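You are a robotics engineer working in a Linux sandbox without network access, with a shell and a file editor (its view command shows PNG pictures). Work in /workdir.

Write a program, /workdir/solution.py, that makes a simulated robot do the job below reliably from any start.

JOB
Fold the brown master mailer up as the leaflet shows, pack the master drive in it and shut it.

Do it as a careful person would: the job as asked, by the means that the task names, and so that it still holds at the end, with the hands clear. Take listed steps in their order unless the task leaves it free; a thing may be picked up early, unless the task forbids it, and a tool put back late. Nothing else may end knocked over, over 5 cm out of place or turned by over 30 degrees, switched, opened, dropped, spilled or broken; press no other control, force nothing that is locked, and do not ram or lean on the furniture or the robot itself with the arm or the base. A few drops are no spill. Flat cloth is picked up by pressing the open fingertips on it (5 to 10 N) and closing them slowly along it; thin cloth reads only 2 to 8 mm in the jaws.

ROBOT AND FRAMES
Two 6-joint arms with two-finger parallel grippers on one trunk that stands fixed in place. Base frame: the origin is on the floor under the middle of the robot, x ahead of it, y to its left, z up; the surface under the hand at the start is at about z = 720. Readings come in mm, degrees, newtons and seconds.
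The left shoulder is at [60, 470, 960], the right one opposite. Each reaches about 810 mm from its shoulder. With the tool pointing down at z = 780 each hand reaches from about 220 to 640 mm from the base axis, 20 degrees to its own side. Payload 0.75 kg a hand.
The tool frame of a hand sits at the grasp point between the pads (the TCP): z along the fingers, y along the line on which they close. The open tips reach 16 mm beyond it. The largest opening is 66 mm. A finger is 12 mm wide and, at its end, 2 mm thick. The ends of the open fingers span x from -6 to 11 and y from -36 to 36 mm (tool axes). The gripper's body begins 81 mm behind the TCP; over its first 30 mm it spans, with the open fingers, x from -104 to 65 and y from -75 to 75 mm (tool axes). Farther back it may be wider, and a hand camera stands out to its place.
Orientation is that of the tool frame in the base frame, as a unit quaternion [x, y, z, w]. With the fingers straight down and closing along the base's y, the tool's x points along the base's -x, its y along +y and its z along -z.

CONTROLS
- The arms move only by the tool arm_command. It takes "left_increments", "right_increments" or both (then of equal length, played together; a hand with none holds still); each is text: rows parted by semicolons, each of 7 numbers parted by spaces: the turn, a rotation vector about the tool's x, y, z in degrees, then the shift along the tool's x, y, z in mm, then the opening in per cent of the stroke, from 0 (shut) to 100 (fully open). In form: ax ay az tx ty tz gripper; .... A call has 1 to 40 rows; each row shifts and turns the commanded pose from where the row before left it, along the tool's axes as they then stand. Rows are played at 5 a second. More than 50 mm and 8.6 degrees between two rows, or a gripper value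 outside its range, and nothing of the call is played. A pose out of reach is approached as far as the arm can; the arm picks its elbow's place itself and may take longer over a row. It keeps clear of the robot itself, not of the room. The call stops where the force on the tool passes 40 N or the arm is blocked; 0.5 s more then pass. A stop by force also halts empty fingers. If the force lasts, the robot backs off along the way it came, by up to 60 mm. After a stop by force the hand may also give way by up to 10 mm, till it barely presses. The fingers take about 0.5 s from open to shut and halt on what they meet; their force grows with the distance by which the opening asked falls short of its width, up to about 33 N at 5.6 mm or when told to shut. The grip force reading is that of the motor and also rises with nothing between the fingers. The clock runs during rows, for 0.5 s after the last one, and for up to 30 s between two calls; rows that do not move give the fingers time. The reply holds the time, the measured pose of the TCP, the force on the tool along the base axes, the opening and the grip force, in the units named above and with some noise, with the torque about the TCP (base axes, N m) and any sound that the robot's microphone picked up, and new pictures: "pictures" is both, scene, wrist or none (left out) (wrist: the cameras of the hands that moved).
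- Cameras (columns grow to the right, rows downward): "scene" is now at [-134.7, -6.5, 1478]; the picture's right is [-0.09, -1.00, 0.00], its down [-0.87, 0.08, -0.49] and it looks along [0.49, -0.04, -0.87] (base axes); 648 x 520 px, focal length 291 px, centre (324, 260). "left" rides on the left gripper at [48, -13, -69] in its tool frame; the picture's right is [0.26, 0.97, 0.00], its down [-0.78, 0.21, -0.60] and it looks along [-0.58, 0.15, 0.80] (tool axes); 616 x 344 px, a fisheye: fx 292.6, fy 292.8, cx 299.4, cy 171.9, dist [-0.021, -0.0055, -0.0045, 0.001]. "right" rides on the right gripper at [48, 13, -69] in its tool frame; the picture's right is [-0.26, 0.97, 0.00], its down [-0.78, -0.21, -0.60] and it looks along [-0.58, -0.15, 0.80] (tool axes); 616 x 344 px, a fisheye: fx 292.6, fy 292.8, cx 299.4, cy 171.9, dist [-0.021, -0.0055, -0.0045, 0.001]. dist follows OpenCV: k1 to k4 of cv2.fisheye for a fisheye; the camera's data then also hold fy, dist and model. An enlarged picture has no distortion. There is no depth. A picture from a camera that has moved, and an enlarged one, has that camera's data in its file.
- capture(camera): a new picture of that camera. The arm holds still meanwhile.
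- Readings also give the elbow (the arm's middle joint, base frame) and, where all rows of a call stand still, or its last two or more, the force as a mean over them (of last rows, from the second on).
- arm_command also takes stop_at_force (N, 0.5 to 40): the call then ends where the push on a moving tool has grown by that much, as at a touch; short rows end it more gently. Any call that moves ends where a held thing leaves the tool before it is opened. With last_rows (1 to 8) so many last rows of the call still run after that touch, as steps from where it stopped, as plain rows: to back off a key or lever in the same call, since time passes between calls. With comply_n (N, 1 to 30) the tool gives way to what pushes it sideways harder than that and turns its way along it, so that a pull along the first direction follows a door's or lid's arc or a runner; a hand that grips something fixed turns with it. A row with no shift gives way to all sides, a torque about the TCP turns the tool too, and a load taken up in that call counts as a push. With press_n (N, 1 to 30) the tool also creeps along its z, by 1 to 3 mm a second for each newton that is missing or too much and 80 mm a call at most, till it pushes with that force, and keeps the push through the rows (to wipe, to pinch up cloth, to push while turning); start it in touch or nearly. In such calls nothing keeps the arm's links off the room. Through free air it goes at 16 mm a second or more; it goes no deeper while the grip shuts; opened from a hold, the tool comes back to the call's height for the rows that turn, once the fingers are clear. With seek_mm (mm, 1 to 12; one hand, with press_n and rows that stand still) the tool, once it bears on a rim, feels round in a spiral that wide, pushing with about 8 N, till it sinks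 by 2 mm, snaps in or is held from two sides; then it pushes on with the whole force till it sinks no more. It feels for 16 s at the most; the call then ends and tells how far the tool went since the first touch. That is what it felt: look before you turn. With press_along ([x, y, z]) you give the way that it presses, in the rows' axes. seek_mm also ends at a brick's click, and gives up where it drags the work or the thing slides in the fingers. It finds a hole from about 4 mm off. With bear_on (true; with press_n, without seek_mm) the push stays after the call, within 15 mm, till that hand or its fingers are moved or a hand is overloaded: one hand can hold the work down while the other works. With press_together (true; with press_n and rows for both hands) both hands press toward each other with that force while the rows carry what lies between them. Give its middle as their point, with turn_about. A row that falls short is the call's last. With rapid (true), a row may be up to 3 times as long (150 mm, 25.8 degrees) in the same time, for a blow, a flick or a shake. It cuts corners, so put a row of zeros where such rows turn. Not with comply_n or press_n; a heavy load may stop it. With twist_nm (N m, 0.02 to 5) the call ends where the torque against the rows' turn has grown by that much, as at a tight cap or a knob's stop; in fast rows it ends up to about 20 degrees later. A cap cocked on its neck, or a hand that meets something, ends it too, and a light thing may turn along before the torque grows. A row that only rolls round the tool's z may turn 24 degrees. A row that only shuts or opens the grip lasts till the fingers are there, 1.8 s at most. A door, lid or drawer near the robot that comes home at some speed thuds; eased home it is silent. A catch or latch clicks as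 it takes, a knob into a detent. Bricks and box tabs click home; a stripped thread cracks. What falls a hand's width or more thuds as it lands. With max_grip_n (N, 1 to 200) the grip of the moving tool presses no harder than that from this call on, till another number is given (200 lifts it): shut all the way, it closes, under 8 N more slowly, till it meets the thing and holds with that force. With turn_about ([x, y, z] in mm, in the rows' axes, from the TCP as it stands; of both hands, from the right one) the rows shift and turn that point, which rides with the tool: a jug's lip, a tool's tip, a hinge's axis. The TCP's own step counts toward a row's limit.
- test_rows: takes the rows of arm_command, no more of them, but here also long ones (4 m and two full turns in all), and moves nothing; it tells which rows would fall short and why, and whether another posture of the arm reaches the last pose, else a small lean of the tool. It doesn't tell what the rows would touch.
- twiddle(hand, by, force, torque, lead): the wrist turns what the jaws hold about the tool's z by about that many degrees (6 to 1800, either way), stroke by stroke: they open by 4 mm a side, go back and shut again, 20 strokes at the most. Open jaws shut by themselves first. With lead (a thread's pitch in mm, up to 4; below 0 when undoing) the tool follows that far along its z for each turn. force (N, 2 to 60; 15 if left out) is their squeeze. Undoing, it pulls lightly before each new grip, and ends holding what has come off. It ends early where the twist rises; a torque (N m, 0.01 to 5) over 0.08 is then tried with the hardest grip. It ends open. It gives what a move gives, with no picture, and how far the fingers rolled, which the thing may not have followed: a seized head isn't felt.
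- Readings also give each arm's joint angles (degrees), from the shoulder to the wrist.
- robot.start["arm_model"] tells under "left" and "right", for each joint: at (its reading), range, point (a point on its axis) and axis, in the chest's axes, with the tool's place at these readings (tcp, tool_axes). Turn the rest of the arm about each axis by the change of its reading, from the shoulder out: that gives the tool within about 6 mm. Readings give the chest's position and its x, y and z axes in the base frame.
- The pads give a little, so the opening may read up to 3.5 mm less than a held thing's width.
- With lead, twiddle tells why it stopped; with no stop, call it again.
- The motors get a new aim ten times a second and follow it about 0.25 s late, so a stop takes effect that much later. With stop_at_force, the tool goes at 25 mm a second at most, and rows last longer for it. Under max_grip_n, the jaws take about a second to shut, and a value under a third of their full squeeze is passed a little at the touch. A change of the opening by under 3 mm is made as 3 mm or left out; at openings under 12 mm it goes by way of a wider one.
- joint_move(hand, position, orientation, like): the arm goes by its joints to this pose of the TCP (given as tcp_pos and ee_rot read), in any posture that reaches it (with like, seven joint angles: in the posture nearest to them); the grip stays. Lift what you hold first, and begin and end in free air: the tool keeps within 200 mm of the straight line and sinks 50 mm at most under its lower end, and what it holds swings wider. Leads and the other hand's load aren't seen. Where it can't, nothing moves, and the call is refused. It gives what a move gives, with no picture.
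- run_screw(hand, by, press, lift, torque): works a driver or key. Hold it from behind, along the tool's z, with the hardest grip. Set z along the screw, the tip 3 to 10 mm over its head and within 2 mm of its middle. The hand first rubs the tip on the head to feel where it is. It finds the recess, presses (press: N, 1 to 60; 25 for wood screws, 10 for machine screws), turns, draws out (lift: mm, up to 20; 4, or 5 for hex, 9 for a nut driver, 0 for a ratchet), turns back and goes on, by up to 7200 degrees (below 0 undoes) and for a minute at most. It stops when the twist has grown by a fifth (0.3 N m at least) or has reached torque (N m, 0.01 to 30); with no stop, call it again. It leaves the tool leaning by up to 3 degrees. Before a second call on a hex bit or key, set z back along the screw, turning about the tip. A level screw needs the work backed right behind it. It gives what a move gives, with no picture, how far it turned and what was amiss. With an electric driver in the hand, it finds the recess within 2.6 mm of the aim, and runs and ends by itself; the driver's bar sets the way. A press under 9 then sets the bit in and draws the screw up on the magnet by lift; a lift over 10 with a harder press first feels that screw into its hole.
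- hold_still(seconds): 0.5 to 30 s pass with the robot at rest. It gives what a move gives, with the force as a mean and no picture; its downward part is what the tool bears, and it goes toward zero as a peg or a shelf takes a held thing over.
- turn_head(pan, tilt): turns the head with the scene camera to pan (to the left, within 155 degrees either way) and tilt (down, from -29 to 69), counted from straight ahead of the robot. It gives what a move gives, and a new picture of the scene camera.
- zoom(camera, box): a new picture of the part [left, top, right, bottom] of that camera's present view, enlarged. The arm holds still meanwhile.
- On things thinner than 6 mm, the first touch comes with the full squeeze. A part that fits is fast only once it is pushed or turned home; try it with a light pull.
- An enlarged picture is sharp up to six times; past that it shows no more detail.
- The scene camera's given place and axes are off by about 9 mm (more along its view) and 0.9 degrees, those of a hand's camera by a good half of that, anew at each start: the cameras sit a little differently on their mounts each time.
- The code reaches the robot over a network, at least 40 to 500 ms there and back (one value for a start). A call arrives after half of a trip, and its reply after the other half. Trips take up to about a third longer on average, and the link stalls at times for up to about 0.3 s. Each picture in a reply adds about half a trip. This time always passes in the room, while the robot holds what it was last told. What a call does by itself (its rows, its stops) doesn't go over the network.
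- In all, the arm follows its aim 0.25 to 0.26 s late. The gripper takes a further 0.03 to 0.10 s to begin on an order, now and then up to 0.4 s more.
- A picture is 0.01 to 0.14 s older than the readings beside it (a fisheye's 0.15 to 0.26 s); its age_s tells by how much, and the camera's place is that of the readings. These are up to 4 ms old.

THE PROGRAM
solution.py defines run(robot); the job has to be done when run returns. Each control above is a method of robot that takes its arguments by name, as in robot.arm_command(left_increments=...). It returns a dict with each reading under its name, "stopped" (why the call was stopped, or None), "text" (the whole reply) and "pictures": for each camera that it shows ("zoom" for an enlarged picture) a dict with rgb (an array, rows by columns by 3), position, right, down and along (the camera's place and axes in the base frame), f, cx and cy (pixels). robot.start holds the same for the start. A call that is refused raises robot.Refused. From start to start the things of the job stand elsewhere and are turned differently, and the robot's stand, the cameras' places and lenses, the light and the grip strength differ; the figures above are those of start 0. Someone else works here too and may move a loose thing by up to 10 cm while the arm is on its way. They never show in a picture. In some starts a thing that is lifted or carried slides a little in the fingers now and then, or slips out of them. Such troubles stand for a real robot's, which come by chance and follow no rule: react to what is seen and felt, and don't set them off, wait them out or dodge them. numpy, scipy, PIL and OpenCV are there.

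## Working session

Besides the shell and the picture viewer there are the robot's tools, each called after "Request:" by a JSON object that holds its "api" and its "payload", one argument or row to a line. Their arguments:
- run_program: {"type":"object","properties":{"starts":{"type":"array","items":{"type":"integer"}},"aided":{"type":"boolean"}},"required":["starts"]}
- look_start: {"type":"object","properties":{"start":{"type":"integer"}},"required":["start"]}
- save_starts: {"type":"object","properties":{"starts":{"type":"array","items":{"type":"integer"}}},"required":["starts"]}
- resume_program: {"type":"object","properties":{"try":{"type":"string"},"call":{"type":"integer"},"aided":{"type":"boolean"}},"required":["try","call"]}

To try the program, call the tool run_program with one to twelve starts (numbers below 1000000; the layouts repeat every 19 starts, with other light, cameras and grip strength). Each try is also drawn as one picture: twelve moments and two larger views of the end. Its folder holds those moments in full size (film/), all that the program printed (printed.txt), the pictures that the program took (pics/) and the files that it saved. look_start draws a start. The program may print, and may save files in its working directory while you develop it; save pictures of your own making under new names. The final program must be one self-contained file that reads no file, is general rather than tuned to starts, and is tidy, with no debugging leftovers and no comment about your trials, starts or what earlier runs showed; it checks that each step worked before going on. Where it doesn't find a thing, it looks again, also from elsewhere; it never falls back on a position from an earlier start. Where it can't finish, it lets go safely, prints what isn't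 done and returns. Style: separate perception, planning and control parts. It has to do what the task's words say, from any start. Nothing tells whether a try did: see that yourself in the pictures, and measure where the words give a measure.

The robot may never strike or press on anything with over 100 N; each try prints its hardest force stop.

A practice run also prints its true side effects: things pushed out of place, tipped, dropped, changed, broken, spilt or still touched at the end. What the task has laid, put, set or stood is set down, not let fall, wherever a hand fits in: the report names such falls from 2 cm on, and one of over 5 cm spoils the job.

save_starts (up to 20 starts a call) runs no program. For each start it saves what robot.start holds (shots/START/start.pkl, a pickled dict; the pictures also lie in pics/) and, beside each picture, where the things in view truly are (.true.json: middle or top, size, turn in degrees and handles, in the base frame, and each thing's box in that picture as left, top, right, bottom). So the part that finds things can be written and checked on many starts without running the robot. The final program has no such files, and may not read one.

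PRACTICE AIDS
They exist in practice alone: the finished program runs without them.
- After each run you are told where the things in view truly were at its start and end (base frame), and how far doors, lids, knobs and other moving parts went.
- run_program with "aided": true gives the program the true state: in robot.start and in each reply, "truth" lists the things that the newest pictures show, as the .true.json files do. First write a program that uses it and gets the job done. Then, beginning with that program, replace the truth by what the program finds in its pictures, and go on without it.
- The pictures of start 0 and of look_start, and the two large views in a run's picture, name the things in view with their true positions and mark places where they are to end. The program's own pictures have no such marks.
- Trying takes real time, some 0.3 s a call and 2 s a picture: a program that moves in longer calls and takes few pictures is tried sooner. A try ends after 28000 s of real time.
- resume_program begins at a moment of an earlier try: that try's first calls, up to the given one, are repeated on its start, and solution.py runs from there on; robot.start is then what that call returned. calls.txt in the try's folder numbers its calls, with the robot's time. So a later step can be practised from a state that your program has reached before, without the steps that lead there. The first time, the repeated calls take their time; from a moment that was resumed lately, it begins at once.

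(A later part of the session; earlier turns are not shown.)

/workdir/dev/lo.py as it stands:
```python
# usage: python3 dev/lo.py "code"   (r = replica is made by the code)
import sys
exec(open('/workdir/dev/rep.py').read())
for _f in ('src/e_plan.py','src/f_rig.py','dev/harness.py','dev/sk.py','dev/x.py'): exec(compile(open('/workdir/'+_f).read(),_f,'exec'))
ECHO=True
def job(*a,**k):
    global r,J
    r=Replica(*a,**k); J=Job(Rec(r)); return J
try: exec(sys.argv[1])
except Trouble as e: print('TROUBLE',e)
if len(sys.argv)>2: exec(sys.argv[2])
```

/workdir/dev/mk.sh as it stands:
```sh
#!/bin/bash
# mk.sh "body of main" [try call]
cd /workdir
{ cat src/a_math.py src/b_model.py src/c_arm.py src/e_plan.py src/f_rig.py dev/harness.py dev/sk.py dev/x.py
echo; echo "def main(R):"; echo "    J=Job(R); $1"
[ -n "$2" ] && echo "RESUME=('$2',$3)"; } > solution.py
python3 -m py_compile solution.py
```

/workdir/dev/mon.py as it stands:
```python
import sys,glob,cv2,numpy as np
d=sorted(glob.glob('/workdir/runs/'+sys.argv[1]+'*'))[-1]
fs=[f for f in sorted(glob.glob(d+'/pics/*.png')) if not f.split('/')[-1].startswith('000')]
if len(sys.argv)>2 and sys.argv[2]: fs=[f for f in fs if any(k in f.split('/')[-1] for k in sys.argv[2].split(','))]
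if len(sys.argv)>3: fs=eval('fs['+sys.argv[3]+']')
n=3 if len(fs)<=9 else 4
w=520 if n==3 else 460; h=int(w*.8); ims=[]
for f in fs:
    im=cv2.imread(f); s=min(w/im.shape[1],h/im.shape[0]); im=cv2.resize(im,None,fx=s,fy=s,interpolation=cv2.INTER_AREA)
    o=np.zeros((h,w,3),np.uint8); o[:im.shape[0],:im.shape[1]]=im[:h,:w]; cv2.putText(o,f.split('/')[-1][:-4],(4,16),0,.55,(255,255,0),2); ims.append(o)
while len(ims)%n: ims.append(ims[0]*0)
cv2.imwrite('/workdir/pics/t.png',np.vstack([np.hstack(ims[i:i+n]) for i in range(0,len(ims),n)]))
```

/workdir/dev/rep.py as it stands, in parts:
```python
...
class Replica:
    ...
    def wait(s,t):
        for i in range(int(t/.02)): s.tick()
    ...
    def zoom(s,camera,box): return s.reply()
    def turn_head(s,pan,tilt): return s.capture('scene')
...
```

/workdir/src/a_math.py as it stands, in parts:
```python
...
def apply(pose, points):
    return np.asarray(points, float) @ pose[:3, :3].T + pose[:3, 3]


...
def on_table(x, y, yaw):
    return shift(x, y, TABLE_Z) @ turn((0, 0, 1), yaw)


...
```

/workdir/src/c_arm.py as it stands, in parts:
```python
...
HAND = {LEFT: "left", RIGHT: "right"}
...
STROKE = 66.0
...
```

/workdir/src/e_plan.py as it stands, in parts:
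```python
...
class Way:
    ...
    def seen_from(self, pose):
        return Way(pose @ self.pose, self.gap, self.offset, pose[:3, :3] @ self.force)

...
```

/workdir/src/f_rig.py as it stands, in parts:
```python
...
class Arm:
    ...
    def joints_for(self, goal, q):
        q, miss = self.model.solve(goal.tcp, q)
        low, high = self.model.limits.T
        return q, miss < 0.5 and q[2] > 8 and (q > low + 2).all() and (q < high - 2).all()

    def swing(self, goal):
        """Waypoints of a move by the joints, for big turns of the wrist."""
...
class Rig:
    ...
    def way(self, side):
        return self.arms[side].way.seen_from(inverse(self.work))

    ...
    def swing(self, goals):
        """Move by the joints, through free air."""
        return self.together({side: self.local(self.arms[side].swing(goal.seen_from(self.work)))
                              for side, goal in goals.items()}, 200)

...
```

View /workdir/pics/t.png

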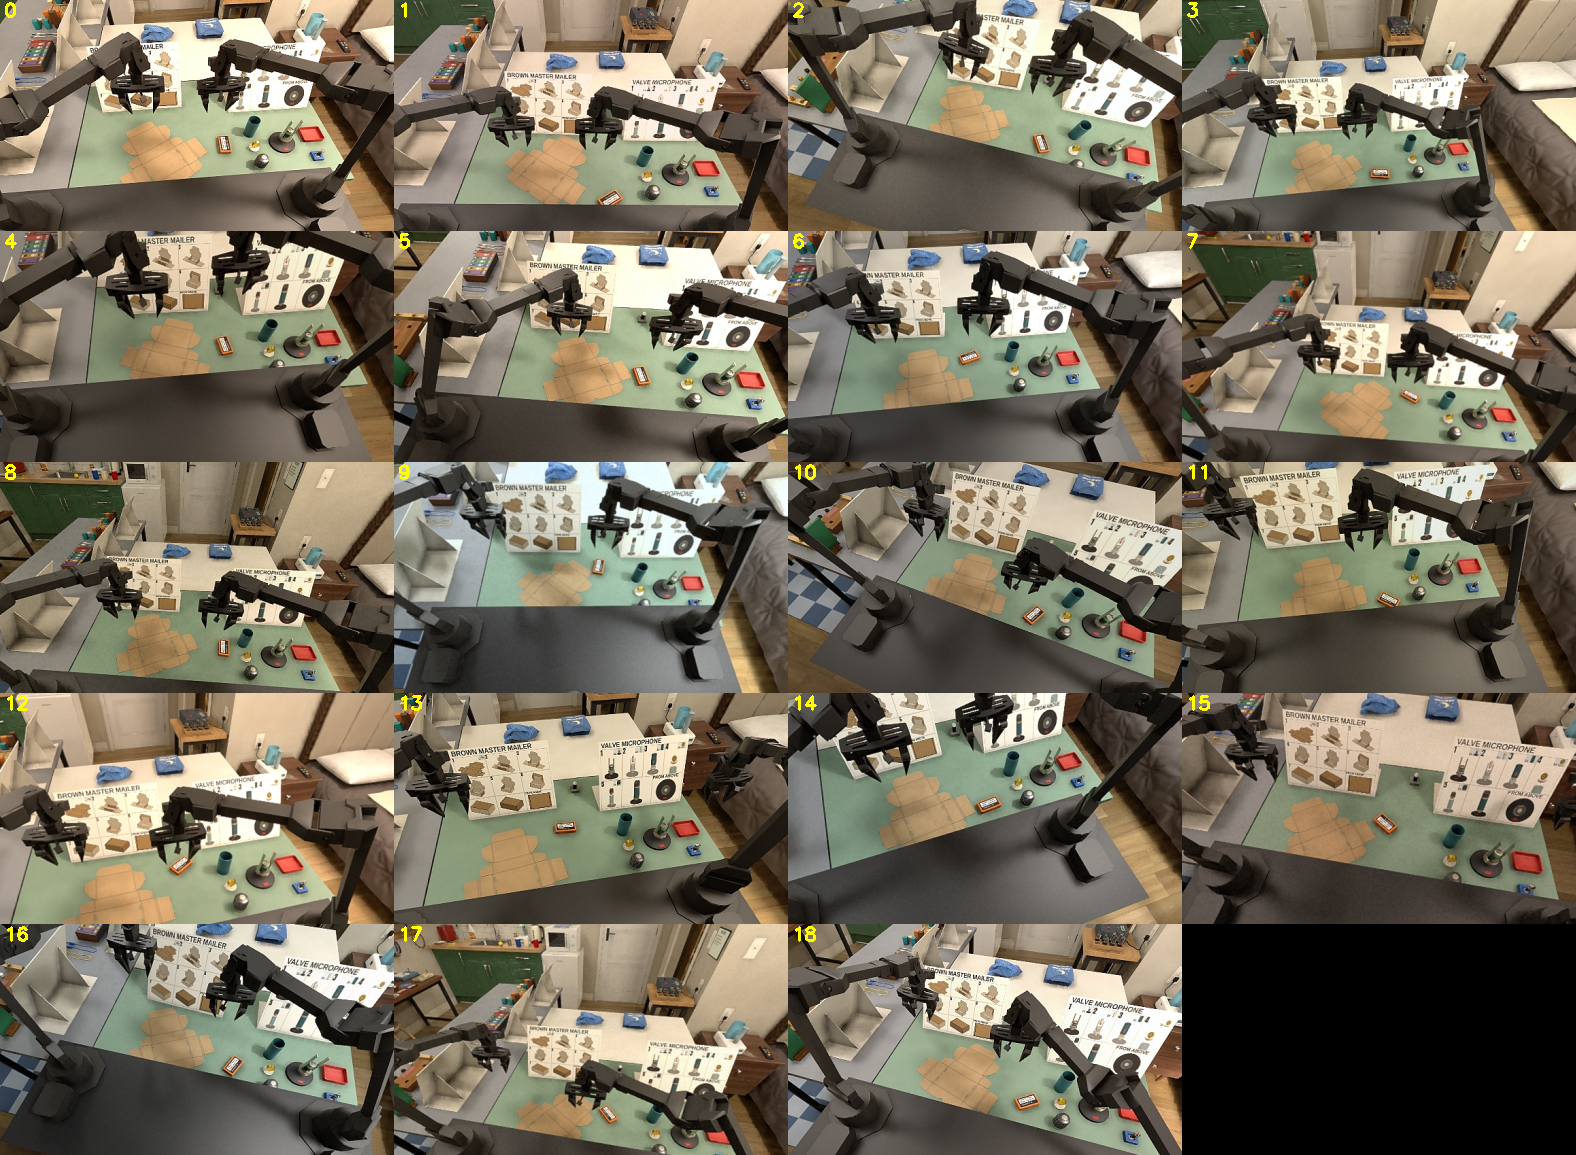

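```bash
cd /workdir; grep -l he_004 dev/*.py; grep -l "he_" dev/*.py; cat dev/an3.py dev/an4.py | cut -c1-240; timeout 200 python3 dev/an4.py 2>&1 | tail -40
```

```text
dev/plat.py
dev/an4.py
dev/an5.py
dev/plat.py
exec(open('dev/fit0.py').read())
np.set_printoptions(precision=2)
L=pickle.load(open('runs/003_start8/log.pkl','rb'))
TM=mailer_T(L[0][1]); pics=[r['pictures']['zoom'] for t,r in L if t=='z']
x,r,obs=fitcam(pics,TM,pics[0]['position'],ranges=(60,40,20,10,5,5))
print(x,np.median(np.abs(r)),len(r))
S=3
us=np.arange(-230,230,1/S); vs=np.arange(290,-140,-1/S)
U,V=np.meshgrid(us+.5/S,vs-.5/S)
P=np.stack([U,V,U*0+3],-1).reshape(-1,3)@TM[:3,:3].T+TM[:3,3]
out=np.zeros(U.shape+(3,),np.uint8)
for pic in pics:
    q=proj(moved(pic,x,pic['position']),P).reshape(U.shape+(2,)).astype(np.float32)
    im=cv2.remap(pic['rgb'],q[...,0]-.5,q[...,1]-.5,cv2.INTER_CUBIC)
    m=(q[...,0]>2)&(q[...,0]<646)&(q[...,1]>2)&(q[...,1]<518)
    out[m]=im[m]
cv2.imwrite('pics/rect0.png',out[...,::-1])
px=lambda a:(int(((a[0]+230)*S-.5)*16),int(((290-a[1])*S-.5)*16))
for a,b,i in segs(HALF): cv2.line(out,px(a),px(b),(255,0,255),1,cv2.LINE_AA,4)
for u in (84.8,88.3,141.2,148.1,77):
    for sg in (1,-1):
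        for v in (-83,0,83,160): cv2.line(out,px((u*sg,v-3)),px((u*sg,v+3)),(0,0,255),1,cv2.LINE_AA,4)
for v in (-56.5,56.5,109.6,219.2): cv2.line(out,px((-10,v)),px((10,v)),(0,0,255),1,cv2.LINE_AA,4)
cv2.imwrite('pics/rect.png',out[...,::-1])
exec(open('dev/fit0.py').read())
np.set_printoptions(precision=1)
ims=[]
for run in ['004_start12','004_start5']:
  L=pickle.load(open(f'runs/{run}/log.pkl','rb'))
  TM=mailer_T(L[0][1]); out=[]
  for t,r in L:
    if not t.startswith('pic'): continue
    h=t[4:]; pic=r['pictures'][h]; M=pose_of(r,h)
    best=None
    for k in range(6):
        x0=np.zeros(6) if k==0 else np.r_[np.random.normal(0,4,3),np.random.normal(0,14,3)]
        x,res,obs=fitcam([pic],TM,M[:3,3],x0=x0,ranges=(30,20,12,8,5,3,3))
        sc=(np.abs(res)<.8).sum()
        if best is None or sc>best[0]: best=(sc,x,res)
    sc,x,res=best
    w=np.degrees(x[3:]/300)
    print(run[4:],h,'tcp',M[:3,3],'z',M[:3,2].round(2).tolist(),'dp',x[:3],'dR',w,'tool dp',M[:3,:3].T@x[:3],'dR',M[:3,:3].T@w,sc,len(res),np.array(r[h+'_joint angles']).round().astype(int)[[0,1,3,4,5,6]])
    out.append((h,M,x,sc,len(res),r[h+'_joint angles']))
    ims.append(overlay(moved(pic,x,M[:3,3]),TM))
  pickle.dump(out,open(f'dev/he_{run}.pkl','wb'))
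cv2.imwrite('pics/t.png',np.vstack([np.hstack(ims[i:i+3]) for i in range(0,12,3)])[...,::-1])
start12 left tcp [354.9  -2.4 832.2] z [-0.12, -0.04, -0.99] dp [-4.2 12.4 10.7] dR [-0.8  1.9 -3.6] tool dp [ 12.7  -3.5 -10.6] dR [ 2.1 -0.   3.5] 182 183 [ 56  52  52   7  79 -27]
start12 left tcp [335.5  74.8 857. ] z [0.24, -0.36, -0.9] dp [-3.9 -6.3  8.6] dR [ 0.5  0.1 -5.7] tool dp [ 8.5 -3.7 -6.5] dR [-1.2  2.   5.3] 203 251 [ 55  20 108   2  27 107]
start5 left tcp [372.2 -30.1 881.5] z [-0.01, 0.02, -1.0] dp [-1.3  2.8 -2.2] dR [-0.5  0.4 -2.7] tool dp [1.3 2.8 2.2] dR [0.5 0.4 2.7] 211 238 [ 58  65  15   0 101  58]
start5 left tcp [370.4 -26.6 854.8] z [-0.02, 0.04, -1.0] dp [-0.5  1.9 -1. ] dR [-0.6  0.5 -2.6] tool dp [0.5 1.9 1.1] dR [0.6 0.4 2.7] 211 231 [58 63 24  0 95 58]
start5 left tcp [357.2   3.1 841.3] z [-0.03, 0.04, -1.0] dp [-1.5 -1.5  1.8] dR [-0.2  0.8 -0.5] tool dp [ 0.6 -2.  -1.8] dR [0.6 0.5 0.6] 182 229 [58 50 52  0 80 28]
start5 left tcp [354.1 116.9 853.1] z [-0.02, 0.03, -1.0] dp [ -2.5 -11.    0.4] dR [ 0.9  1.2 -1.3] tool dp [-7.2 -8.7 -0.7] dR [0.4 1.4 1.3] 215 227 [50 30 88  0 64 -3]
start5 left tcp [343.4   2.7 830.4] z [-0.01, 0.01, -1.0] dp [6.7 0.5 0.6] dR [ 0.2  0.9 -3.7] tool dp [-5.2 -4.3 -0.7] dR [-0.8  0.5  3.7] 201 214 [ 59  48  59   0  74 103]
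start5 left tcp [349.1   4.6 825.6] z [-0.02, 0.03, -1.0] dp [ 5.6 -2.5 -0.6] dR [ 0.1  0.9 -1.9] tool dp [-2.2 -5.7  0.4] dR [-0.7  0.5  1.9] 198 209 [ 58  50  57   0  76 102]
start5 left tcp [354.2  -5.4 868.2] z [-0.27, 0.04, -0.96] dp [ 6.2 -2.4 -3. ] dR [-0.6  0.4 -1.9] tool dp [-2.4 -6.8  1. ] dR [-0.2  0.2  2. ] 213 235 [ 54  66  18  12 107 106]
start5 left tcp [316.2 129.4 863.8] z [-0.13, -0.04, -0.99] dp [  1.3 -12.5   2.8] dR [1.  1.6 0.2] tool dp [ -4.3 -11.9  -2.5] dR [-0.5  1.8 -0.3] 239 280 [50 24 96  8 64 31]
start5 left tcp [334.6  32.4 859. ] z [-0.24, -0.16, -0.96] dp [-1.7  6.5  0.4] dR [-0.9 -0.4 -2.6] tool dp [ 2.6  6.1 -1. ] dR [ 0.2 -0.   2.8] 171 232 [52 40 71 18 72 38]
start5 left tcp [330.5  21.4 858.4] z [-0.25, -0.16, -0.96] dp [-2.   1.3 -0.6] dR [-1.5 -0.2 -2.1] tool dp [2.  1.2 0.8] dR [0.9 0.  2.4] 181 218 [52 41 68 18 73 40]
start5 left tcp [299.2  57.7 869.1] z [0.18, -0.24, -0.96] dp [-0.3 -6.5  1.1] dR [1.7 1.7 0.1] tool dp [-4.9 -4.5  0.4] dR [ 0.2  2.4 -0.2] 200 232 [ 61  21 101  -3  41  13]
start5 left tcp [314.7 143.4 844.8] z [0.11, -0.22, -0.97] dp [ 3.8 -7.   2.3] dR [ 0.8 -0.2 -3.4] tool dp [ 1.4 -8.1 -0.3] dR [-0.6  0.2  3.4] 189 196 [ 51  16 115   5  36  85]
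start5 left tcp [307.  126.8 870. ] z [-0.36, -0.38, -0.85] dp [-2.1  1.9  2.5] dR [-0.5  0.1  0.2] tool dp [ 0.3 -3.1 -2.1] dR [-0.1 -0.5 -0. ] 201 209 [ 40  23 103  36  62 -81]
start5 left tcp [311.6 117.  885.7] z [-0.36, -0.38, -0.85] dp [-2.3  2.8  2.8] dR [-0.7 -0.3 -1.9] tool dp [ 1.  -3.6 -2.6] dR [ 0.5 -0.1  2. ] 189 193 [ 41  23  99  35  64 -78]
start5 left tcp [335.9   8.2 839.9] z [0.14, -0.16, -0.98] dp [ 5.5 -0.8  1.4] dR [ 0. -0. -3.] tool dp [-3.2 -4.7 -0.4] dR [-0.   0.6  2.9] 206 218 [ 60  37  79  -3  53 107]
start5 left tcp [298.8  -4.9 854.2] z [0.29, -0.5, -0.81] dp [ 0.2 -0.5 -1.2] dR [ 1.6 -0.2 -0.1] tool dp [0.3 0.  1.2] dR [-1.1  1.   0.7] 183 215 [ 64  25 104  -9  16  32]
start5 left tcp [324.8 -37.2 856.2] z [-0.12, -0.03, -0.99] dp [-5.2  3.4  2.3] dR [-1.3  0.2 -0.5] tool dp [ 4.1 -4.9 -1.8] dR [ 0.4 -1.2  0.7] 179 181 [ 60  54  42   7  86 -22]
start5 left tcp [331.4 -53.4 846.5] z [-0.11, -0.04, -0.99] dp [-3.4  2.8  1.9] dR [ 0.4  0.7 -2.4] tool dp [ 3.3 -3.2 -1.6] dR [0.7 0.8 2.3] 167 168 [ 60  63  26   7  92 -21]
start5 left tcp [314.5  24.2 871.2] z [0.23, -0.35, -0.91] dp [ 6.2 -3.2  1.4] dR [ 0.9 -0.1 -2. ] tool dp [-1.2 -6.9  1.3] dR [-0.8  0.1  2. ] 217 243 [ 61  24  98  -3  33 116]
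start5 right tcp [ 356.7 -102.4  817.4] z [-0.03, -0.03, -1.0] dp [ 8.  15.1  2.6] dR [-0.4 -2.2 -4.7] tool dp [-13.1  10.7  -3.3] dR [ 1.1 -1.7  4.8] 172 191 [51 36 85  0 62 28]
start5 right tcp [ 351.3 -104.   812.7] z [-0.02, -0.03, -1.0] dp [ 9.   5.1 -2.6] dR [-0.6 -1.7 -3. ] tool dp [-10.4   1.2   2.2] dR [ 1.1 -1.3  3.1] 173 197 [52 35 87  0 60 28]
start5 right tcp [372.4   5.1 852.9] z [-0.01, -0.02, -1.0] dp [  3.3 -10.   -3.4] dR [-0.2 -2.7 -1.7] tool dp [-9.9 -3.4  3.5] dR [-2.  -1.7  1.7] 169 177 [ 57  53  45   0  83 110]
start5 right tcp [351.2 -52.7 840.3] z [-0.02, -0.03, -1.0] dp [ 8.7  5.  -1.8] dR [-0.5 -2.2 -3.8] tool dp [-1.4 10.   1.5] dR [-1.4 -1.6  3.9] 125 127 [ 55  40  72   0  70 107]
start5 right tcp [362.6  45.3 834.6] z [-0.01, -0.01, -1.0] dp [ 5.5 -2.3 -3.8] dR [-0.5 -2.4 -5.6] tool dp [-5.4 -2.6  3.7] dR [ 0.6 -2.3  5.6] 190 205 [60 70 16  0 96 56]
start5 right tcp [349.2  44.8 815.5] z [-0.02, -0.03, -1.0] dp [ 7.9  1.8 -2.2] dR [-0.1 -2.3 -4.2] tool dp [-8.1  1.3  2. ] dR [ 0.2 -2.1  4.2] 194 215 [61 66 27  0 90 57]
start5 right tcp [381.  -38.7 843. ] z [0.02, 0.28, -0.96] dp [ 3.3  2.6 -5.2] dR [-1.3 -0.3 -0.9] tool dp [-1.6  2.9  5.8] dR [ 0.7 -1.3  0.8] 160 170 [50 35 81 12 50 85]
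start5 right tcp [376.   14.6 845.1] z [0.28, 0.43, -0.86] dp [ 8.4 -0.2 -2.2] dR [ 1.6  1.8 -3.1] tool dp [-7.2 -2.7  4.1] dR [-0.5  0.1  3.9] 148 155 [57 35 87  0 27 49]
start5 right tcp [354.9   8.3 823.7] z [-0.32, 0.35, -0.88] dp [ 5.1  0.2 -9.7] dR [-1.8 -2.6 -2.6] tool dp [-8.3 -1.7  7. ] dR [ 0.4 -3.6  1.9] 161 182 [49 49 63 31 67 46]
start5 right tcp [353.2   9.5 814.4] z [-0.33, 0.35, -0.88] dp [  3.2  -1.1 -10.5] dR [-2.2 -0.1 -3.2] tool dp [-7.  -3.4  7.8] dR [ 0.8 -1.5  3.5] 108 129 [49 50 63 31 67 46]
start5 right tcp [373.4  44.2 837.7] z [0.04, 0.42, -0.91] dp [ 3.6 -5.3 -7. ] dR [ 0.2  1.  -2.9] tool dp [-7.8 -3.4  4.3] dR [-0.3 -0.2  3.1] 157 200 [55 44 69 16 47 89]
start5 right tcp [390.2 -50.2 837.4] z [0.23, -0.1, -0.97] dp [-1.7  5.1 -0.7] dR [ 3.  -2.3 -1.1] tool dp [ 5.4  0.3 -0.2] dR [-3.   1.7  2. ] 172 174 [ 57  42  69 -16  67 130]
start5 right tcp [400.   30.2 855.6] z [-0.05, 0.07, -1.0] dp [ 2.6 -8.4 -8.3] dR [-1.6 -2.2 -5.1] tool dp [-9.  -3.   7.6] dR [-1.3 -2.6  5. ] 185 189 [ 54  69  12   5  97 108]
start5 right tcp [397.9  33.1 855.5] z [-0.05, 0.08, -1.0] dp [ 1.7 -6.  -3.8] dR [-0.7 -1.9 -4.8] tool dp [-6.2 -2.2  3.2] dR [-1.6 -1.7  4.7] 189 193 [ 54  70  12   5  96 109]
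start5 right tcp [393.2   0.1 804.9] z [-0.04, 0.11, -0.99] dp [-1.1  4.2  5.9] dR [-1.2 -1.9 -1.1] tool dp [ 5.   0.8 -5.4] dR [-1.4 -1.9  0.9] 169 175 [ 53  54  53   6  70 116]
start5 right tcp [363.7 -87.2 831.5] z [-0.12, 0.15, -0.98] dp [ 7.9  8.9 -6.4] dR [-1.4 -0.7 -5.5] tool dp [-11.6   2.1   6.7] dR [ 1.5 -0.9  5.4] 198 220 [47 35 84 12 60  9]
start5 right tcp [335.7   2.  852.1] z [-0.23, -0.17, -0.96] dp [ 9.9  4.4 -8.7] dR [-0.8 -2.4 -6. ] tool dp [ -8.1 -10.    5.3] dR [ 1.2 -1.   6.3] 204 243 [ 58  69  14   6 112 -18]
start5 right tcp [322.7 -23.8 837.2] z [-0.24, -0.2, -0.95] dp [ 6.3  8.3 -7.9] dR [-1.7 -2.3 -3.5] tool dp [-11.1  -5.5   4.4] dR [1.6 0.4 4.2] 142 180 [ 58  56  45   5  97 -20]
start5 right tcp [ 308.5 -165.1  814.7] z [0.4, 0.35, -0.85] dp [-1.3  1.7 -5.3] dR [ 3.1  1.8 -3.3] tool dp [ 2.7 -2.2  4.6] dR [-0.9  1.1  4.7] 140 145 [ 54  14 134 -84   7 174]
```

```bash
cd /workdir; cat > dev/cal.py <<'E'
def aimzoom(R,cam,p,k):
    d=np.array(p)-cam['position']; u=np.array([d@cam['right'],d@cam['down']])/(d@cam['along'])*cam['f']+(cam['cx'],cam['cy']); w=324*cam['f']/290/k; h=w*520/648
    u=np.clip(u,(w,h),(648-w,520-h))
    return R.zoom(camera='scene',box=[int(u[0]-w),int(u[1]-h),int(u[0]+w),int(u[1]+h)])
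def calib(J,n=16):
    rig=J.rig; R=rig.robot; rig.work=on_table(380,40,-90); rng=np.random.default_rng(5)
    rig.swing({s:way(s,(s*300,-40,190),20,0,0,STROKE) for s in HAND})
    cam=R.turn_head(pan=4,tilt=47)['pictures']['scene']
    aimzoom(R,cam,(370,30,720),2.4); aimzoom(R,cam,apply(R.P,(0,70,0)),4)
    def ok(s,w):
        arm=rig.arms[s]; ws=arm.swing(w.seen_from(rig.work)); q=arm.q
        for x in ws:
            q,f=arm.joints_for(x,q)
            pts=apply(x.tcp,[(a,b,c) for a,b,c in ((0,75,-80),(0,-75,-80),(-113,22,-100),(-113,-22,-100),(-113,0,-142),(65,0,-70),(0,35,16),(0,-35,16))])
            if not f or q[4]<12 or pts[:,2].min()<755 or pts[:,0].max()>550 or pts[:,0].min()<215 or pts[pts[:,1]<-190,2].min(initial=900)<835: return False
        return np.linalg.norm(ws[-1].tip-w.seen_from(rig.work).tip)<1
    for i in range(n):
        mid=rng.uniform(-110,30); G={}
        for s in HAND:
            for _ in range(300):
                w=way(s,(mid+s*rng.uniform(105,125),rng.uniform(-70,80),rng.uniform(45,110)),rng.uniform(12,50),rng.uniform(-30,22),rng.choice([0,0,90,90,-90,-45,45]),STROKE)
                if ok(s,w): G[s]=w; break
        rig.swing(G); rig.wait(.5)
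        aimzoom(R,cam,apply(rig.work,(mid,0,75)),4.5)
    rig.swing({s:way(s,(s*300,-40,190),20,0,0,STROKE) for s in HAND})
E
sed -i 's#dev/sk.py dev/x.py$#dev/sk.py dev/x.py dev/cal.py#' dev/mk.sh; sed -i "s#'dev/x.py'):#'dev/x.py','dev/cal.py'):#" dev/lo.py
python3 dev/lo.py "job(9); calib(J)" | cut -c1-170 | grep -v hold | tail -22;  dev/mk.sh "calib(J)"
```

```text
28 59 zoom 
29 62 calib |l -161 -33 105 e 0 0 -0 F 0 0 0 o66 |r -22 148 101 e 0 0 -0 F 0 0 0 o66 
31 62 zoom 
32 71 calib |l -141 29 109 e 0 0 -0 F 0 0 0 o66 |r 86 136 59 e 0 -1 0 F 0 0 0 o66 
33 78 calib |l -121 32 90 e 0 0 -0 F 0 0 0 o66 |r 86 135 60 e 0 -1 1 F 0 0 0 o66 
35 79 zoom 
36 87 calib |l -83 39 90 e 0 0 -0 F 0 0 0 o66 |r 57 180 48 e 0 0 -0 F 0 0 0 o66 
37 92 calib |l -108 13 69 e 0 0 -0 F 0 0 0 o66 |r 57 180 47 e 0 0 -1 F 0 0 0 o66 
39 92 zoom 
40 96 calib |l -90 69 77 e 0 0 -0 F 0 0 0 o66 |r 79 212 77 e 0 0 0 F 0 0 0 o66 
42 96 zoom 
43 103 calib |l -152 102 94 e -1 0 0 F 0 0 0 o66 |r 89 161 48 e 0 0 -0 F 0 0 0 o66 
45 104 zoom 
46 108 calib |l -142 -35 49 e 0 0 -0 F 0 0 0 o66 |r 8 150 74 e 0 0 -0 F 0 0 0 o66 
48 109 zoom 
49 111 calib |l -168 12 109 e 0 0 -0 F 0 0 0 o66 |r 2 160 78 e 0 0 -0 F 0 0 0 o66 
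51 112 zoom 
52 120 calib |l -82 42 106 e 0 0 -0 F 0 0 0 o66 |r 95 185 49 e 0 0 -0 F 0 0 0 o66 
54 120 zoom 
55 127 calib |l -170 -21 47 e 0 0 -0 F 0 0 0 o66 |r -40 176 106 e 0 0 -1 F 0 0 0 o66 
57 128 zoom 
58 133 calib |l -210 -102 190 e 0 0 -0 F 0 0 0 o66 |r 250 284 190 e 0 0 0 F 0 0 0 o66 
```

Request:
{"api": "run_program", "payload": {
  "starts": [9,12,14,8],
  "aided": true
}}

```text
start 9: the program ran to its end; ended at 146 s after 58 calls; force stops 0; side effects: none; picture: runs/038_start9/film.png
truly, at the start (base frame, mm): brown master mailer middle [283.0, 114.0, 721.0], turned -130.0 degrees; master drive middle [472.0, -147.0, 730.0], turned -13.0 degrees; brown master mailer inside top [286.0, 111.0, 723.0], turned -130.0 degrees; brown master mailer right lid wing middle [349.0, -66.0, 721.0], turned to 0.0 degrees (shut 90.0, open 0.0); brown master mailer tuck flap middle [470.0, -41.0, 721.0], turned to -0.0 degrees (shut 90.0, open 0.0); brown master mailer lid middle [410.0, 9.0, 721.0], turned to -0.0 degrees (shut 90.0, open 0.0); brown master mailer left inner wall middle [394.0, 248.0, 721.0], turned to 0.0 degrees (shut 90.0, open 0.0); brown master mailer left wall top middle [376.0, 225.0, 721.0], turned to 0.0 degrees (shut 90.0, open 0.0); brown master mailer right back ear middle [276.0, -23.0, 721.0], turned to 0.0 degrees (shut 90.0, open 0.0); microphone sleeve middle [400.0, -345.0, 768.0], turned -90.0 degrees; brown master mailer left outer wall middle [357.0, 202.0, 721.0], turned to -0.0 degrees (shut 90.0, open 0.0); brown master mailer left front ear middle [290.0, 250.0, 721.0], turned to -0.0 degrees (shut 90.0, open 0.0); brown master mailer back wall middle [347.0, 61.0, 721.0], turned to -0.0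 degrees (shut 90.0, open 0.0); brown master mailer left back ear middle [416.0, 146.0, 721.0], turned to 0.0 degrees (shut 90.0, open 0.0); microphone capsule middle [310.0, -345.0, 745.0], turned -90.0 degrees; brown master mailer left lid wing middle [472.0, 82.0, 721.0], turned to 0.0 degrees (shut 90.0, open 0.0)
truly, at the end (base frame, mm): brown master mailer middle [283.0, 114.0, 721.0], turned -130.0 degrees; master drive middle [472.0, -147.0, 730.0], turned -13.0 degrees; brown master mailer inside top [286.0, 111.0, 723.0], turned -130.0 degrees; microphone sleeve middle [400.0, -345.0, 768.0], turned -90.0 degrees; microphone capsule middle [310.0, -345.0, 745.0], turned -90.0 degrees; microphone grille middle [220.0, -345.0, 753.0], turned -90.0 degrees; brown master mailer left inner wall middle [394.0, 248.0, 721.0], turned to 0.0 degrees (shut 90.0, open 0.0); brown master mailer left front ear middle [290.0, 250.0, 721.0], turned to -0.0 degrees (shut 90.0, open 0.0); brown master mailer left wall top middle [376.0, 225.0, 721.0], turned to 0.0 degrees (shut 90.0, open 0.0); brown master mailer left outer wall middle [357.0, 202.0, 721.0], turned to -0.0 degrees (shut 90.0, open 0.0); valve microphone chassis middle [330.0, -485.0, 796.0], turned -90.0 degrees; brown master mailer right lid wing middle [349.0, -66.0, 721.0], turned to 0.0 degrees (shut 90.0, open 0.0); brown master mailer left back ear middle [416.0, 146.0, 721.0], turned to 0.0 degrees (shut 90.0, open 0.0); brown master mailer front wall middle [220.0, 166.0, 721.0], turned to 0.0 degrees (shut 90.0, open 0.0); brown master mailer right back ear middle [276.0, -23.0, 721.0], turned to 0.0 degrees (shut 90.0, open 0.0); brown master mailer tuck flap middle [470.0, -41.0, 721.0],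 turned to -0.0 degrees (shut 90.0, open 0.0)
truly, parts that move: brown master mailer right lid wing turns from 90 (shut) to 0 (open) degrees: 0 at the start, 0 to 0 on the way, 0 at the end; brown master mailer tuck flap turns from 90 (shut) to 0 (open) degrees: -0 at the start, -0 to -0 on the way, -0 at the end; brown master mailer lid turns from 90 (shut) to 0 (open) degrees: -0 at the start, -0 to -0 on the way, -0 at the end; brown master mailer left inner wall turns from 90 (shut) to 0 (open) degrees: 0 at the start, 0 to 0 on the way, 0 at the end; brown master mailer left wall top turns from 90 (shut) to 0 (open) degrees: 0 at the start, 0 to 0 on the way, 0 at the end; brown master mailer right back ear turns from 90 (shut) to 0 (open) degrees: 0 at the start, 0 to 0 on the way, 0 at the end; brown master mailer left outer wall turns from 90 (shut) to 0 (open) degrees: -0 at the start, -0 to -0 on the way, -0 at the end; brown master mailer left front ear turns from 90 (shut) to 0 (open) degrees: -0 at the start, -0 to -0 on the way, -0 at the end

start 12: the program ran to its end; ended at 161 s after 58 calls; force stops 0; side effects: none; picture: runs/038_start12/film.png
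truly, at the start (base frame, mm): brown master mailer middle [315.0, 104.0, 721.0], turned -88.0 degrees; master drive middle [510.0, -174.0, 730.0], turned -57.0 degrees; brown master mailer inside top [319.0, 104.0, 723.0], turned -88.0 degrees; brown master mailer right inner wall middle [322.0, -70.0, 721.0], turned to 0.0 degrees (shut 90.0, open 0.0); brown master mailer right wall top middle [321.0, -41.0, 721.0], turned to 0.0 degrees (shut 90.0, open 0.0); brown master mailer right outer wall middle [320.0, -11.0, 721.0], turned to -0.0 degrees (shut 90.0, open 0.0); brown master mailer left back ear middle [392.0, 217.0, 721.0], turned to 0.0 degrees (shut 90.0, open 0.0); brown master mailer left outer wall middle [310.0, 219.0, 721.0], turned to -0.0 degrees (shut 90.0, open 0.0); brown master mailer back wall middle [398.0, 107.0, 721.0], turned to -0.0 degrees (shut 90.0, open 0.0); brown master mailer left wall top middle [309.0, 249.0, 721.0], turned to 0.0 degrees (shut 90.0, open 0.0); brown master mailer right back ear middle [401.0, -2.0, 721.0], turned to 0.0 degrees (shut 90.0, open 0.0); brown master mailer right front ear middle [238.0, -9.0, 721.0], turned to -0.0 degrees (shut 90.0, open 0.0); brown master mailer left lid wing middle [477.0, 207.0, 721.0], turned to 0.0 degrees (shut 90.0, open 0.0); brown master mailer left inner wall middle [308.0, 278.0, 721.0], turned to 0.0 degrees (shut 90.0, open 0.0); brown master mailer lid middle [479.0, 110.0, 721.0], turned to -0.0 degrees (shut 90.0, open 0.0); brown master mailer left front ear middle [229.0, 210.0, 721.0], turned to -0.0 degrees (shut 90.0, open 0.0)
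truly, at the end (base frame, mm): brown master mailer middle [315.0, 104.0, 721.0], turned -88.0 degrees; master drive middle [510.0, -174.0, 730.0], turned -57.0 degrees; brown master mailer inside top [319.0, 104.0, 723.0], turned -88.0 degrees; microphone grille middle [270.0, -345.0, 753.0], turned -90.0 degrees; microphone capsule middle [360.0, -345.0, 745.0], turned -90.0 degrees; microphone sleeve middle [450.0, -345.0, 768.0], turned -90.0 degrees; brown master mailer left inner wall middle [308.0, 278.0, 721.0], turned to 0.0 degrees (shut 90.0, open 0.0); brown master mailer left wall top middle [309.0, 249.0, 721.0], turned to 0.0 degrees (shut 90.0, open 0.0); brown master mailer left outer wall middle [310.0, 219.0, 721.0], turned to -0.0 degrees (shut 90.0, open 0.0); brown master mailer left back ear middle [392.0, 217.0, 721.0], turned to 0.0 degrees (shut 90.0, open 0.0); brown master mailer left front ear middle [229.0, 210.0, 721.0], turned to -0.0 degrees (shut 90.0, open 0.0); brown master mailer left lid wing middle [477.0, 207.0, 721.0], turned to 0.0 degrees (shut 90.0, open 0.0); brown master mailer right inner wall middle [322.0, -70.0, 721.0], turned to 0.0 degrees (shut 90.0, open 0.0); valve microphone chassis middle [380.0, -485.0, 796.0], turned -90.0 degrees; brown master mailer right wall top middle [321.0, -41.0, 721.0], turned to 0.0 degrees (shut 90.0, open 0.0); brown master mailer back wall middle [398.0, 107.0, 721.0], turned to -0.0 degrees (shut 90.0, open 0.0)
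truly, parts that move: brown master mailer right inner wall turns from 90 (shut) to 0 (open) degrees: 0 at the start, 0 to 0 on the way, 0 at the end; brown master mailer right wall top turns from 90 (shut) to 0 (open) degrees: 0 at the start, 0 to 0 on the way, 0 at the end; brown master mailer right outer wall turns from 90 (shut) to 0 (open) degrees: -0 at the start, -0 to -0 on the way, -0 at the end; brown master mailer left back ear turns from 90 (shut) to 0 (open) degrees: 0 at the start, 0 to 0 on the way, 0 at the end; brown master mailer left outer wall turns from 90 (shut) to 0 (open) degrees: -0 at the start, -0 to -0 on the way, -0 at the end; brown master mailer back wall turns from 90 (shut) to 0 (open) degrees: -0 at the start, -0 to -0 on the way, -0 at the end; brown master mailer left wall top turns from 90 (shut) to 0 (open) degrees: 0 at the start, 0 to 0 on the way, 0 at the end; brown master mailer right back ear turns from 90 (shut) to 0 (open) degrees: 0 at the start, 0 to 0 on the way, 0 at the end

start 14: the program ran to its end; ended at 167 s after 58 calls; force stops 0; side effects: none; picture: runs/038_start14/film.png
truly, at the start (base frame, mm): brown master mailer middle [320.0, -19.0, 721.0], turned -83.0 degrees; master drive middle [306.0, -287.0, 730.0], turned -85.0 degrees; brown master mailer inside top [324.0, -19.0, 723.0], turned -83.0 degrees; brown master mailer right inner wall middle [340.0, -192.0, 721.0], turned to 0.0 degrees (shut 90.0, open 0.0); brown master mailer right wall top middle [337.0, -163.0, 721.0], turned to 0.0 degrees (shut 90.0, open 0.0); brown master mailer right outer wall middle [333.0, -133.0, 721.0], turned to -0.0 degrees (shut 90.0, open 0.0); brown master mailer right front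 ear middle [252.0, -137.0, 721.0], turned to -0.0 degrees (shut 90.0, open 0.0); microphone grille middle [270.0, -445.0, 753.0], turned -90.0 degrees; brown master mailer left outer wall middle [307.0, 95.0, 721.0], turned to -0.0 degrees (shut 90.0, open 0.0); brown master mailer right back ear middle [414.0, -118.0, 721.0], turned to 0.0 degrees (shut 90.0, open 0.0); brown master mailer left front ear middle [226.0, 80.0, 721.0], turned to -0.0 degrees (shut 90.0, open 0.0); brown master mailer front wall middle [238.0, -29.0, 721.0], turned to 0.0 degrees (shut 90.0, open 0.0); microphone sleeve middle [450.0, -445.0, 768.0], turned -90.0 degrees; brown master mailer left wall top middle [303.0, 125.0, 721.0], turned to 0.0 degrees (shut 90.0, open 0.0); microphone capsule middle [360.0, -445.0, 745.0], turned -90.0 degrees; brown master mailer left inner wall middle [300.0, 154.0, 721.0], turned to 0.0 degrees (shut 90.0, open 0.0)
truly, at the end (base frame, mm): brown master mailer middle [320.0, -19.0, 721.0], turned -83.0 degrees; master drive middle [306.0, -287.0, 730.0], turned -85.0 degrees; brown master mailer inside top [324.0, -19.0, 723.0], turned -83.0 degrees; brown master mailer right inner wall middle [340.0, -192.0, 721.0], turned to 0.0 degrees (shut 90.0, open 0.0); brown master mailer right wall top middle [337.0, -163.0, 721.0], turned to 0.0 degrees (shut 90.0, open 0.0); brown master mailer right outer wall middle [333.0, -133.0, 721.0], turned to -0.0 degrees (shut 90.0, open 0.0); microphone grille middle [270.0, -445.0, 753.0], turned -90.0 degrees; brown master mailer right front ear middle [252.0, -137.0, 721.0], turned to -0.0 degrees (shut 90.0, open 0.0); brown master mailer right back ear middle [414.0, -118.0, 721.0], turned to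 0.0 degrees (shut 90.0, open 0.0); microphone capsule middle [360.0, -445.0, 745.0], turned -90.0 degrees; microphone sleeve middle [450.0, -445.0, 768.0], turned -90.0 degrees; brown master mailer left inner wall middle [300.0, 154.0, 721.0], turned to 0.0 degrees (shut 90.0, open 0.0); brown master mailer left wall top middle [303.0, 125.0, 721.0], turned to 0.0 degrees (shut 90.0, open 0.0); brown master mailer right lid wing middle [496.0, -95.0, 721.0], turned to 0.0 degrees (shut 90.0, open 0.0); brown master mailer left back ear middle [388.0, 99.0, 721.0], turned to 0.0 degrees (shut 90.0, open 0.0); brown master mailer left outer wall middle [307.0, 95.0, 721.0], turned to -0.0 degrees (shut 90.0, open 0.0)
truly, parts that move: brown master mailer right inner wall turns from 90 (shut) to 0 (open) degrees: 0 at the start, 0 to 0 on the way, 0 at the end; brown master mailer right wall top turns from 90 (shut) to 0 (open) degrees: 0 at the start, 0 to 0 on the way, 0 at the end; brown master mailer right outer wall turns from 90 (shut) to 0 (open) degrees: -0 at the start, -0 to -0 on the way, -0 at the end; brown master mailer right front ear turns from 90 (shut) to 0 (open) degrees: -0 at the start, -0 to -0 on the way, -0 at the end; brown master mailer left outer wall turns from 90 (shut) to 0 (open) degrees: -0 at the start, -0 to -0 on the way, -0 at the end; brown master mailer right back ear turns from 90 (shut) to 0 (open) degrees: 0 at the start, 0 to 0 on the way, 0 at the end; brown master mailer left front ear turns from 90 (shut) to 0 (open) degrees: -0 at the start, -0 to -0 on the way, -0 at the end; brown master mailer front wall turns from 90 (shut) to 0 (open) degrees: 0 at the start, 0 to 0 on the way, 0 at the end

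start 8: the program ran to its end; ended at 149 s after 58 calls; force stops 0; side effects: none; picture: runs/038_start8/film.png
truly, at the start (base frame, mm): brown master mailer middle [368.0, 140.0, 721.0], turned -66.0 degrees; master drive middle [410.0, -192.0, 730.0], turned -6.0 degrees; brown master mailer inside top [371.0, 142.0, 723.0], turned -66.0 degrees; brown master mailer left outer wall middle [321.0, 245.0, 721.0], turned to -0.0 degrees (shut 90.0, open 0.0); brown master mailer right front ear middle [338.0, 7.0, 721.0], turned to -0.0 degrees (shut 90.0, open 0.0); brown master mailer left wall top middle [309.0, 272.0, 721.0], turned to 0.0 degrees (shut 90.0, open 0.0); brown master mailer left back ear middle [398.0, 273.0, 721.0], turned to 0.0 degrees (shut 90.0, open 0.0); brown master mailer left inner wall middle [297.0, 299.0, 721.0], turned to 0.0 degrees (shut 90.0, open 0.0); brown master mailer right inner wall middle [438.0, -19.0, 721.0], turned to 0.0 degrees (shut 90.0, open 0.0); microphone grille middle [270.0, -295.0, 753.0], turned -90.0 degrees; brown master mailer left front ear middle [248.0, 207.0, 721.0], turned to -0.0 degrees (shut 90.0, open 0.0); brown master mailer right wall top middle [427.0, 8.0, 721.0], turned to 0.0 degrees (shut 90.0, open 0.0); brown master mailer back wall middle [444.0, 174.0, 721.0], turned to -0.0 degrees (shut 90.0, open 0.0); brown master mailer right outer wall middle [414.0, 35.0, 721.0], turned to -0.0 degrees (shut 90.0, open 0.0); microphone sleeve middle [450.0, -295.0, 768.0], turned -90.0 degrees; microphone capsule middle [360.0, -295.0, 745.0], turned -90.0 degrees
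truly, at the end (base frame, mm): brown master mailer middle [368.0, 140.0, 721.0], turned -66.0 degrees; master drive middle [410.0, -192.0, 730.0], turned -6.0 degrees; brown master mailer inside top [371.0, 142.0, 723.0], turned -66.0 degrees; microphone grille middle [270.0, -295.0, 753.0], turned -90.0 degrees; microphone sleeve middle [450.0, -295.0, 768.0], turned -90.0 degrees; microphone capsule middle [360.0, -295.0, 745.0], turned -90.0 degrees; brown master mailer left inner wall middle [297.0, 299.0, 721.0], turned to 0.0 degrees (shut 90.0, open 0.0); brown master mailer left wall top middle [309.0, 272.0, 721.0], turned to 0.0 degrees (shut 90.0, open 0.0); brown master mailer left back ear middle [398.0, 273.0, 721.0], turned to 0.0 degrees (shut 90.0, open 0.0); brown master mailer left outer wall middle [321.0, 245.0, 721.0], turned to -0.0 degrees (shut 90.0, open 0.0); brown master mailer left lid wing middle [480.0, 295.0, 721.0], turned to 0.0 degrees (shut 90.0, open 0.0); valve microphone chassis middle [380.0, -435.0, 796.0], turned -90.0 degrees; brown master mailer left front ear middle [248.0, 207.0, 721.0], turned to -0.0 degrees (shut 90.0, open 0.0); brown master mailer back wall middle [444.0, 174.0, 721.0], turned to -0.0 degrees (shut 90.0, open 0.0); brown master mailer lid middle [518.0, 207.0, 721.0], turned to -0.0 degrees (shut 90.0, open 0.0); brown master mailer front wall middle [292.0, 106.0, 721.0], turned to 0.0 degrees (shut 90.0, open 0.0)
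truly, parts that move: brown master mailer left outer wall turns from 90 (shut) to 0 (open) degrees: -0 at the start, -0 to -0 on the way, -0 at the end; brown master mailer right front ear turns from 90 (shut) to 0 (open) degrees: -0 at the start, -0 to -0 on the way, -0 at the end; brown master mailer left wall top turns from 90 (shut) to 0 (open) degrees: 0 at the start, 0 to 0 on the way, 0 at the end; brown master mailer left back ear turns from 90 (shut) to 0 (open) degrees: 0 at the start, 0 to 0 on the way, 0 at the end; brown master mailer left inner wall turns from 90 (shut) to 0 (open) degrees: 0 at the start, 0 to 0 on the way, 0 at the end; brown master mailer right inner wall turns from 90 (shut) to 0 (open) degrees: 0 at the start, 0 to 0 on the way, 0 at the end; brown master mailer left front ear turns from 90 (shut) to 0 (open) degrees: -0 at the start, -0 to -0 on the way, -0 at the end; brown master mailer right wall top turns from 90 (shut) to 0 (open) degrees: 0 at the start, 0 to 0 on the way, 0 at the end
```

```bash
cd /workdir; ls runs | tail -4; grep -c . runs/038*/out.txt; grep -h "TROUBLE\|stop" runs/038*/out.txt | cut -c1-200 | head; python3 dev/mon.py 038_start9 zoom ":9"
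```

```text
038_start12
038_start14
038_start8
038_start9
runs/038_start12/out.txt:58
runs/038_start14/out.txt:58
runs/038_start8/out.txt:58
runs/038_start9/out.txt:58
```

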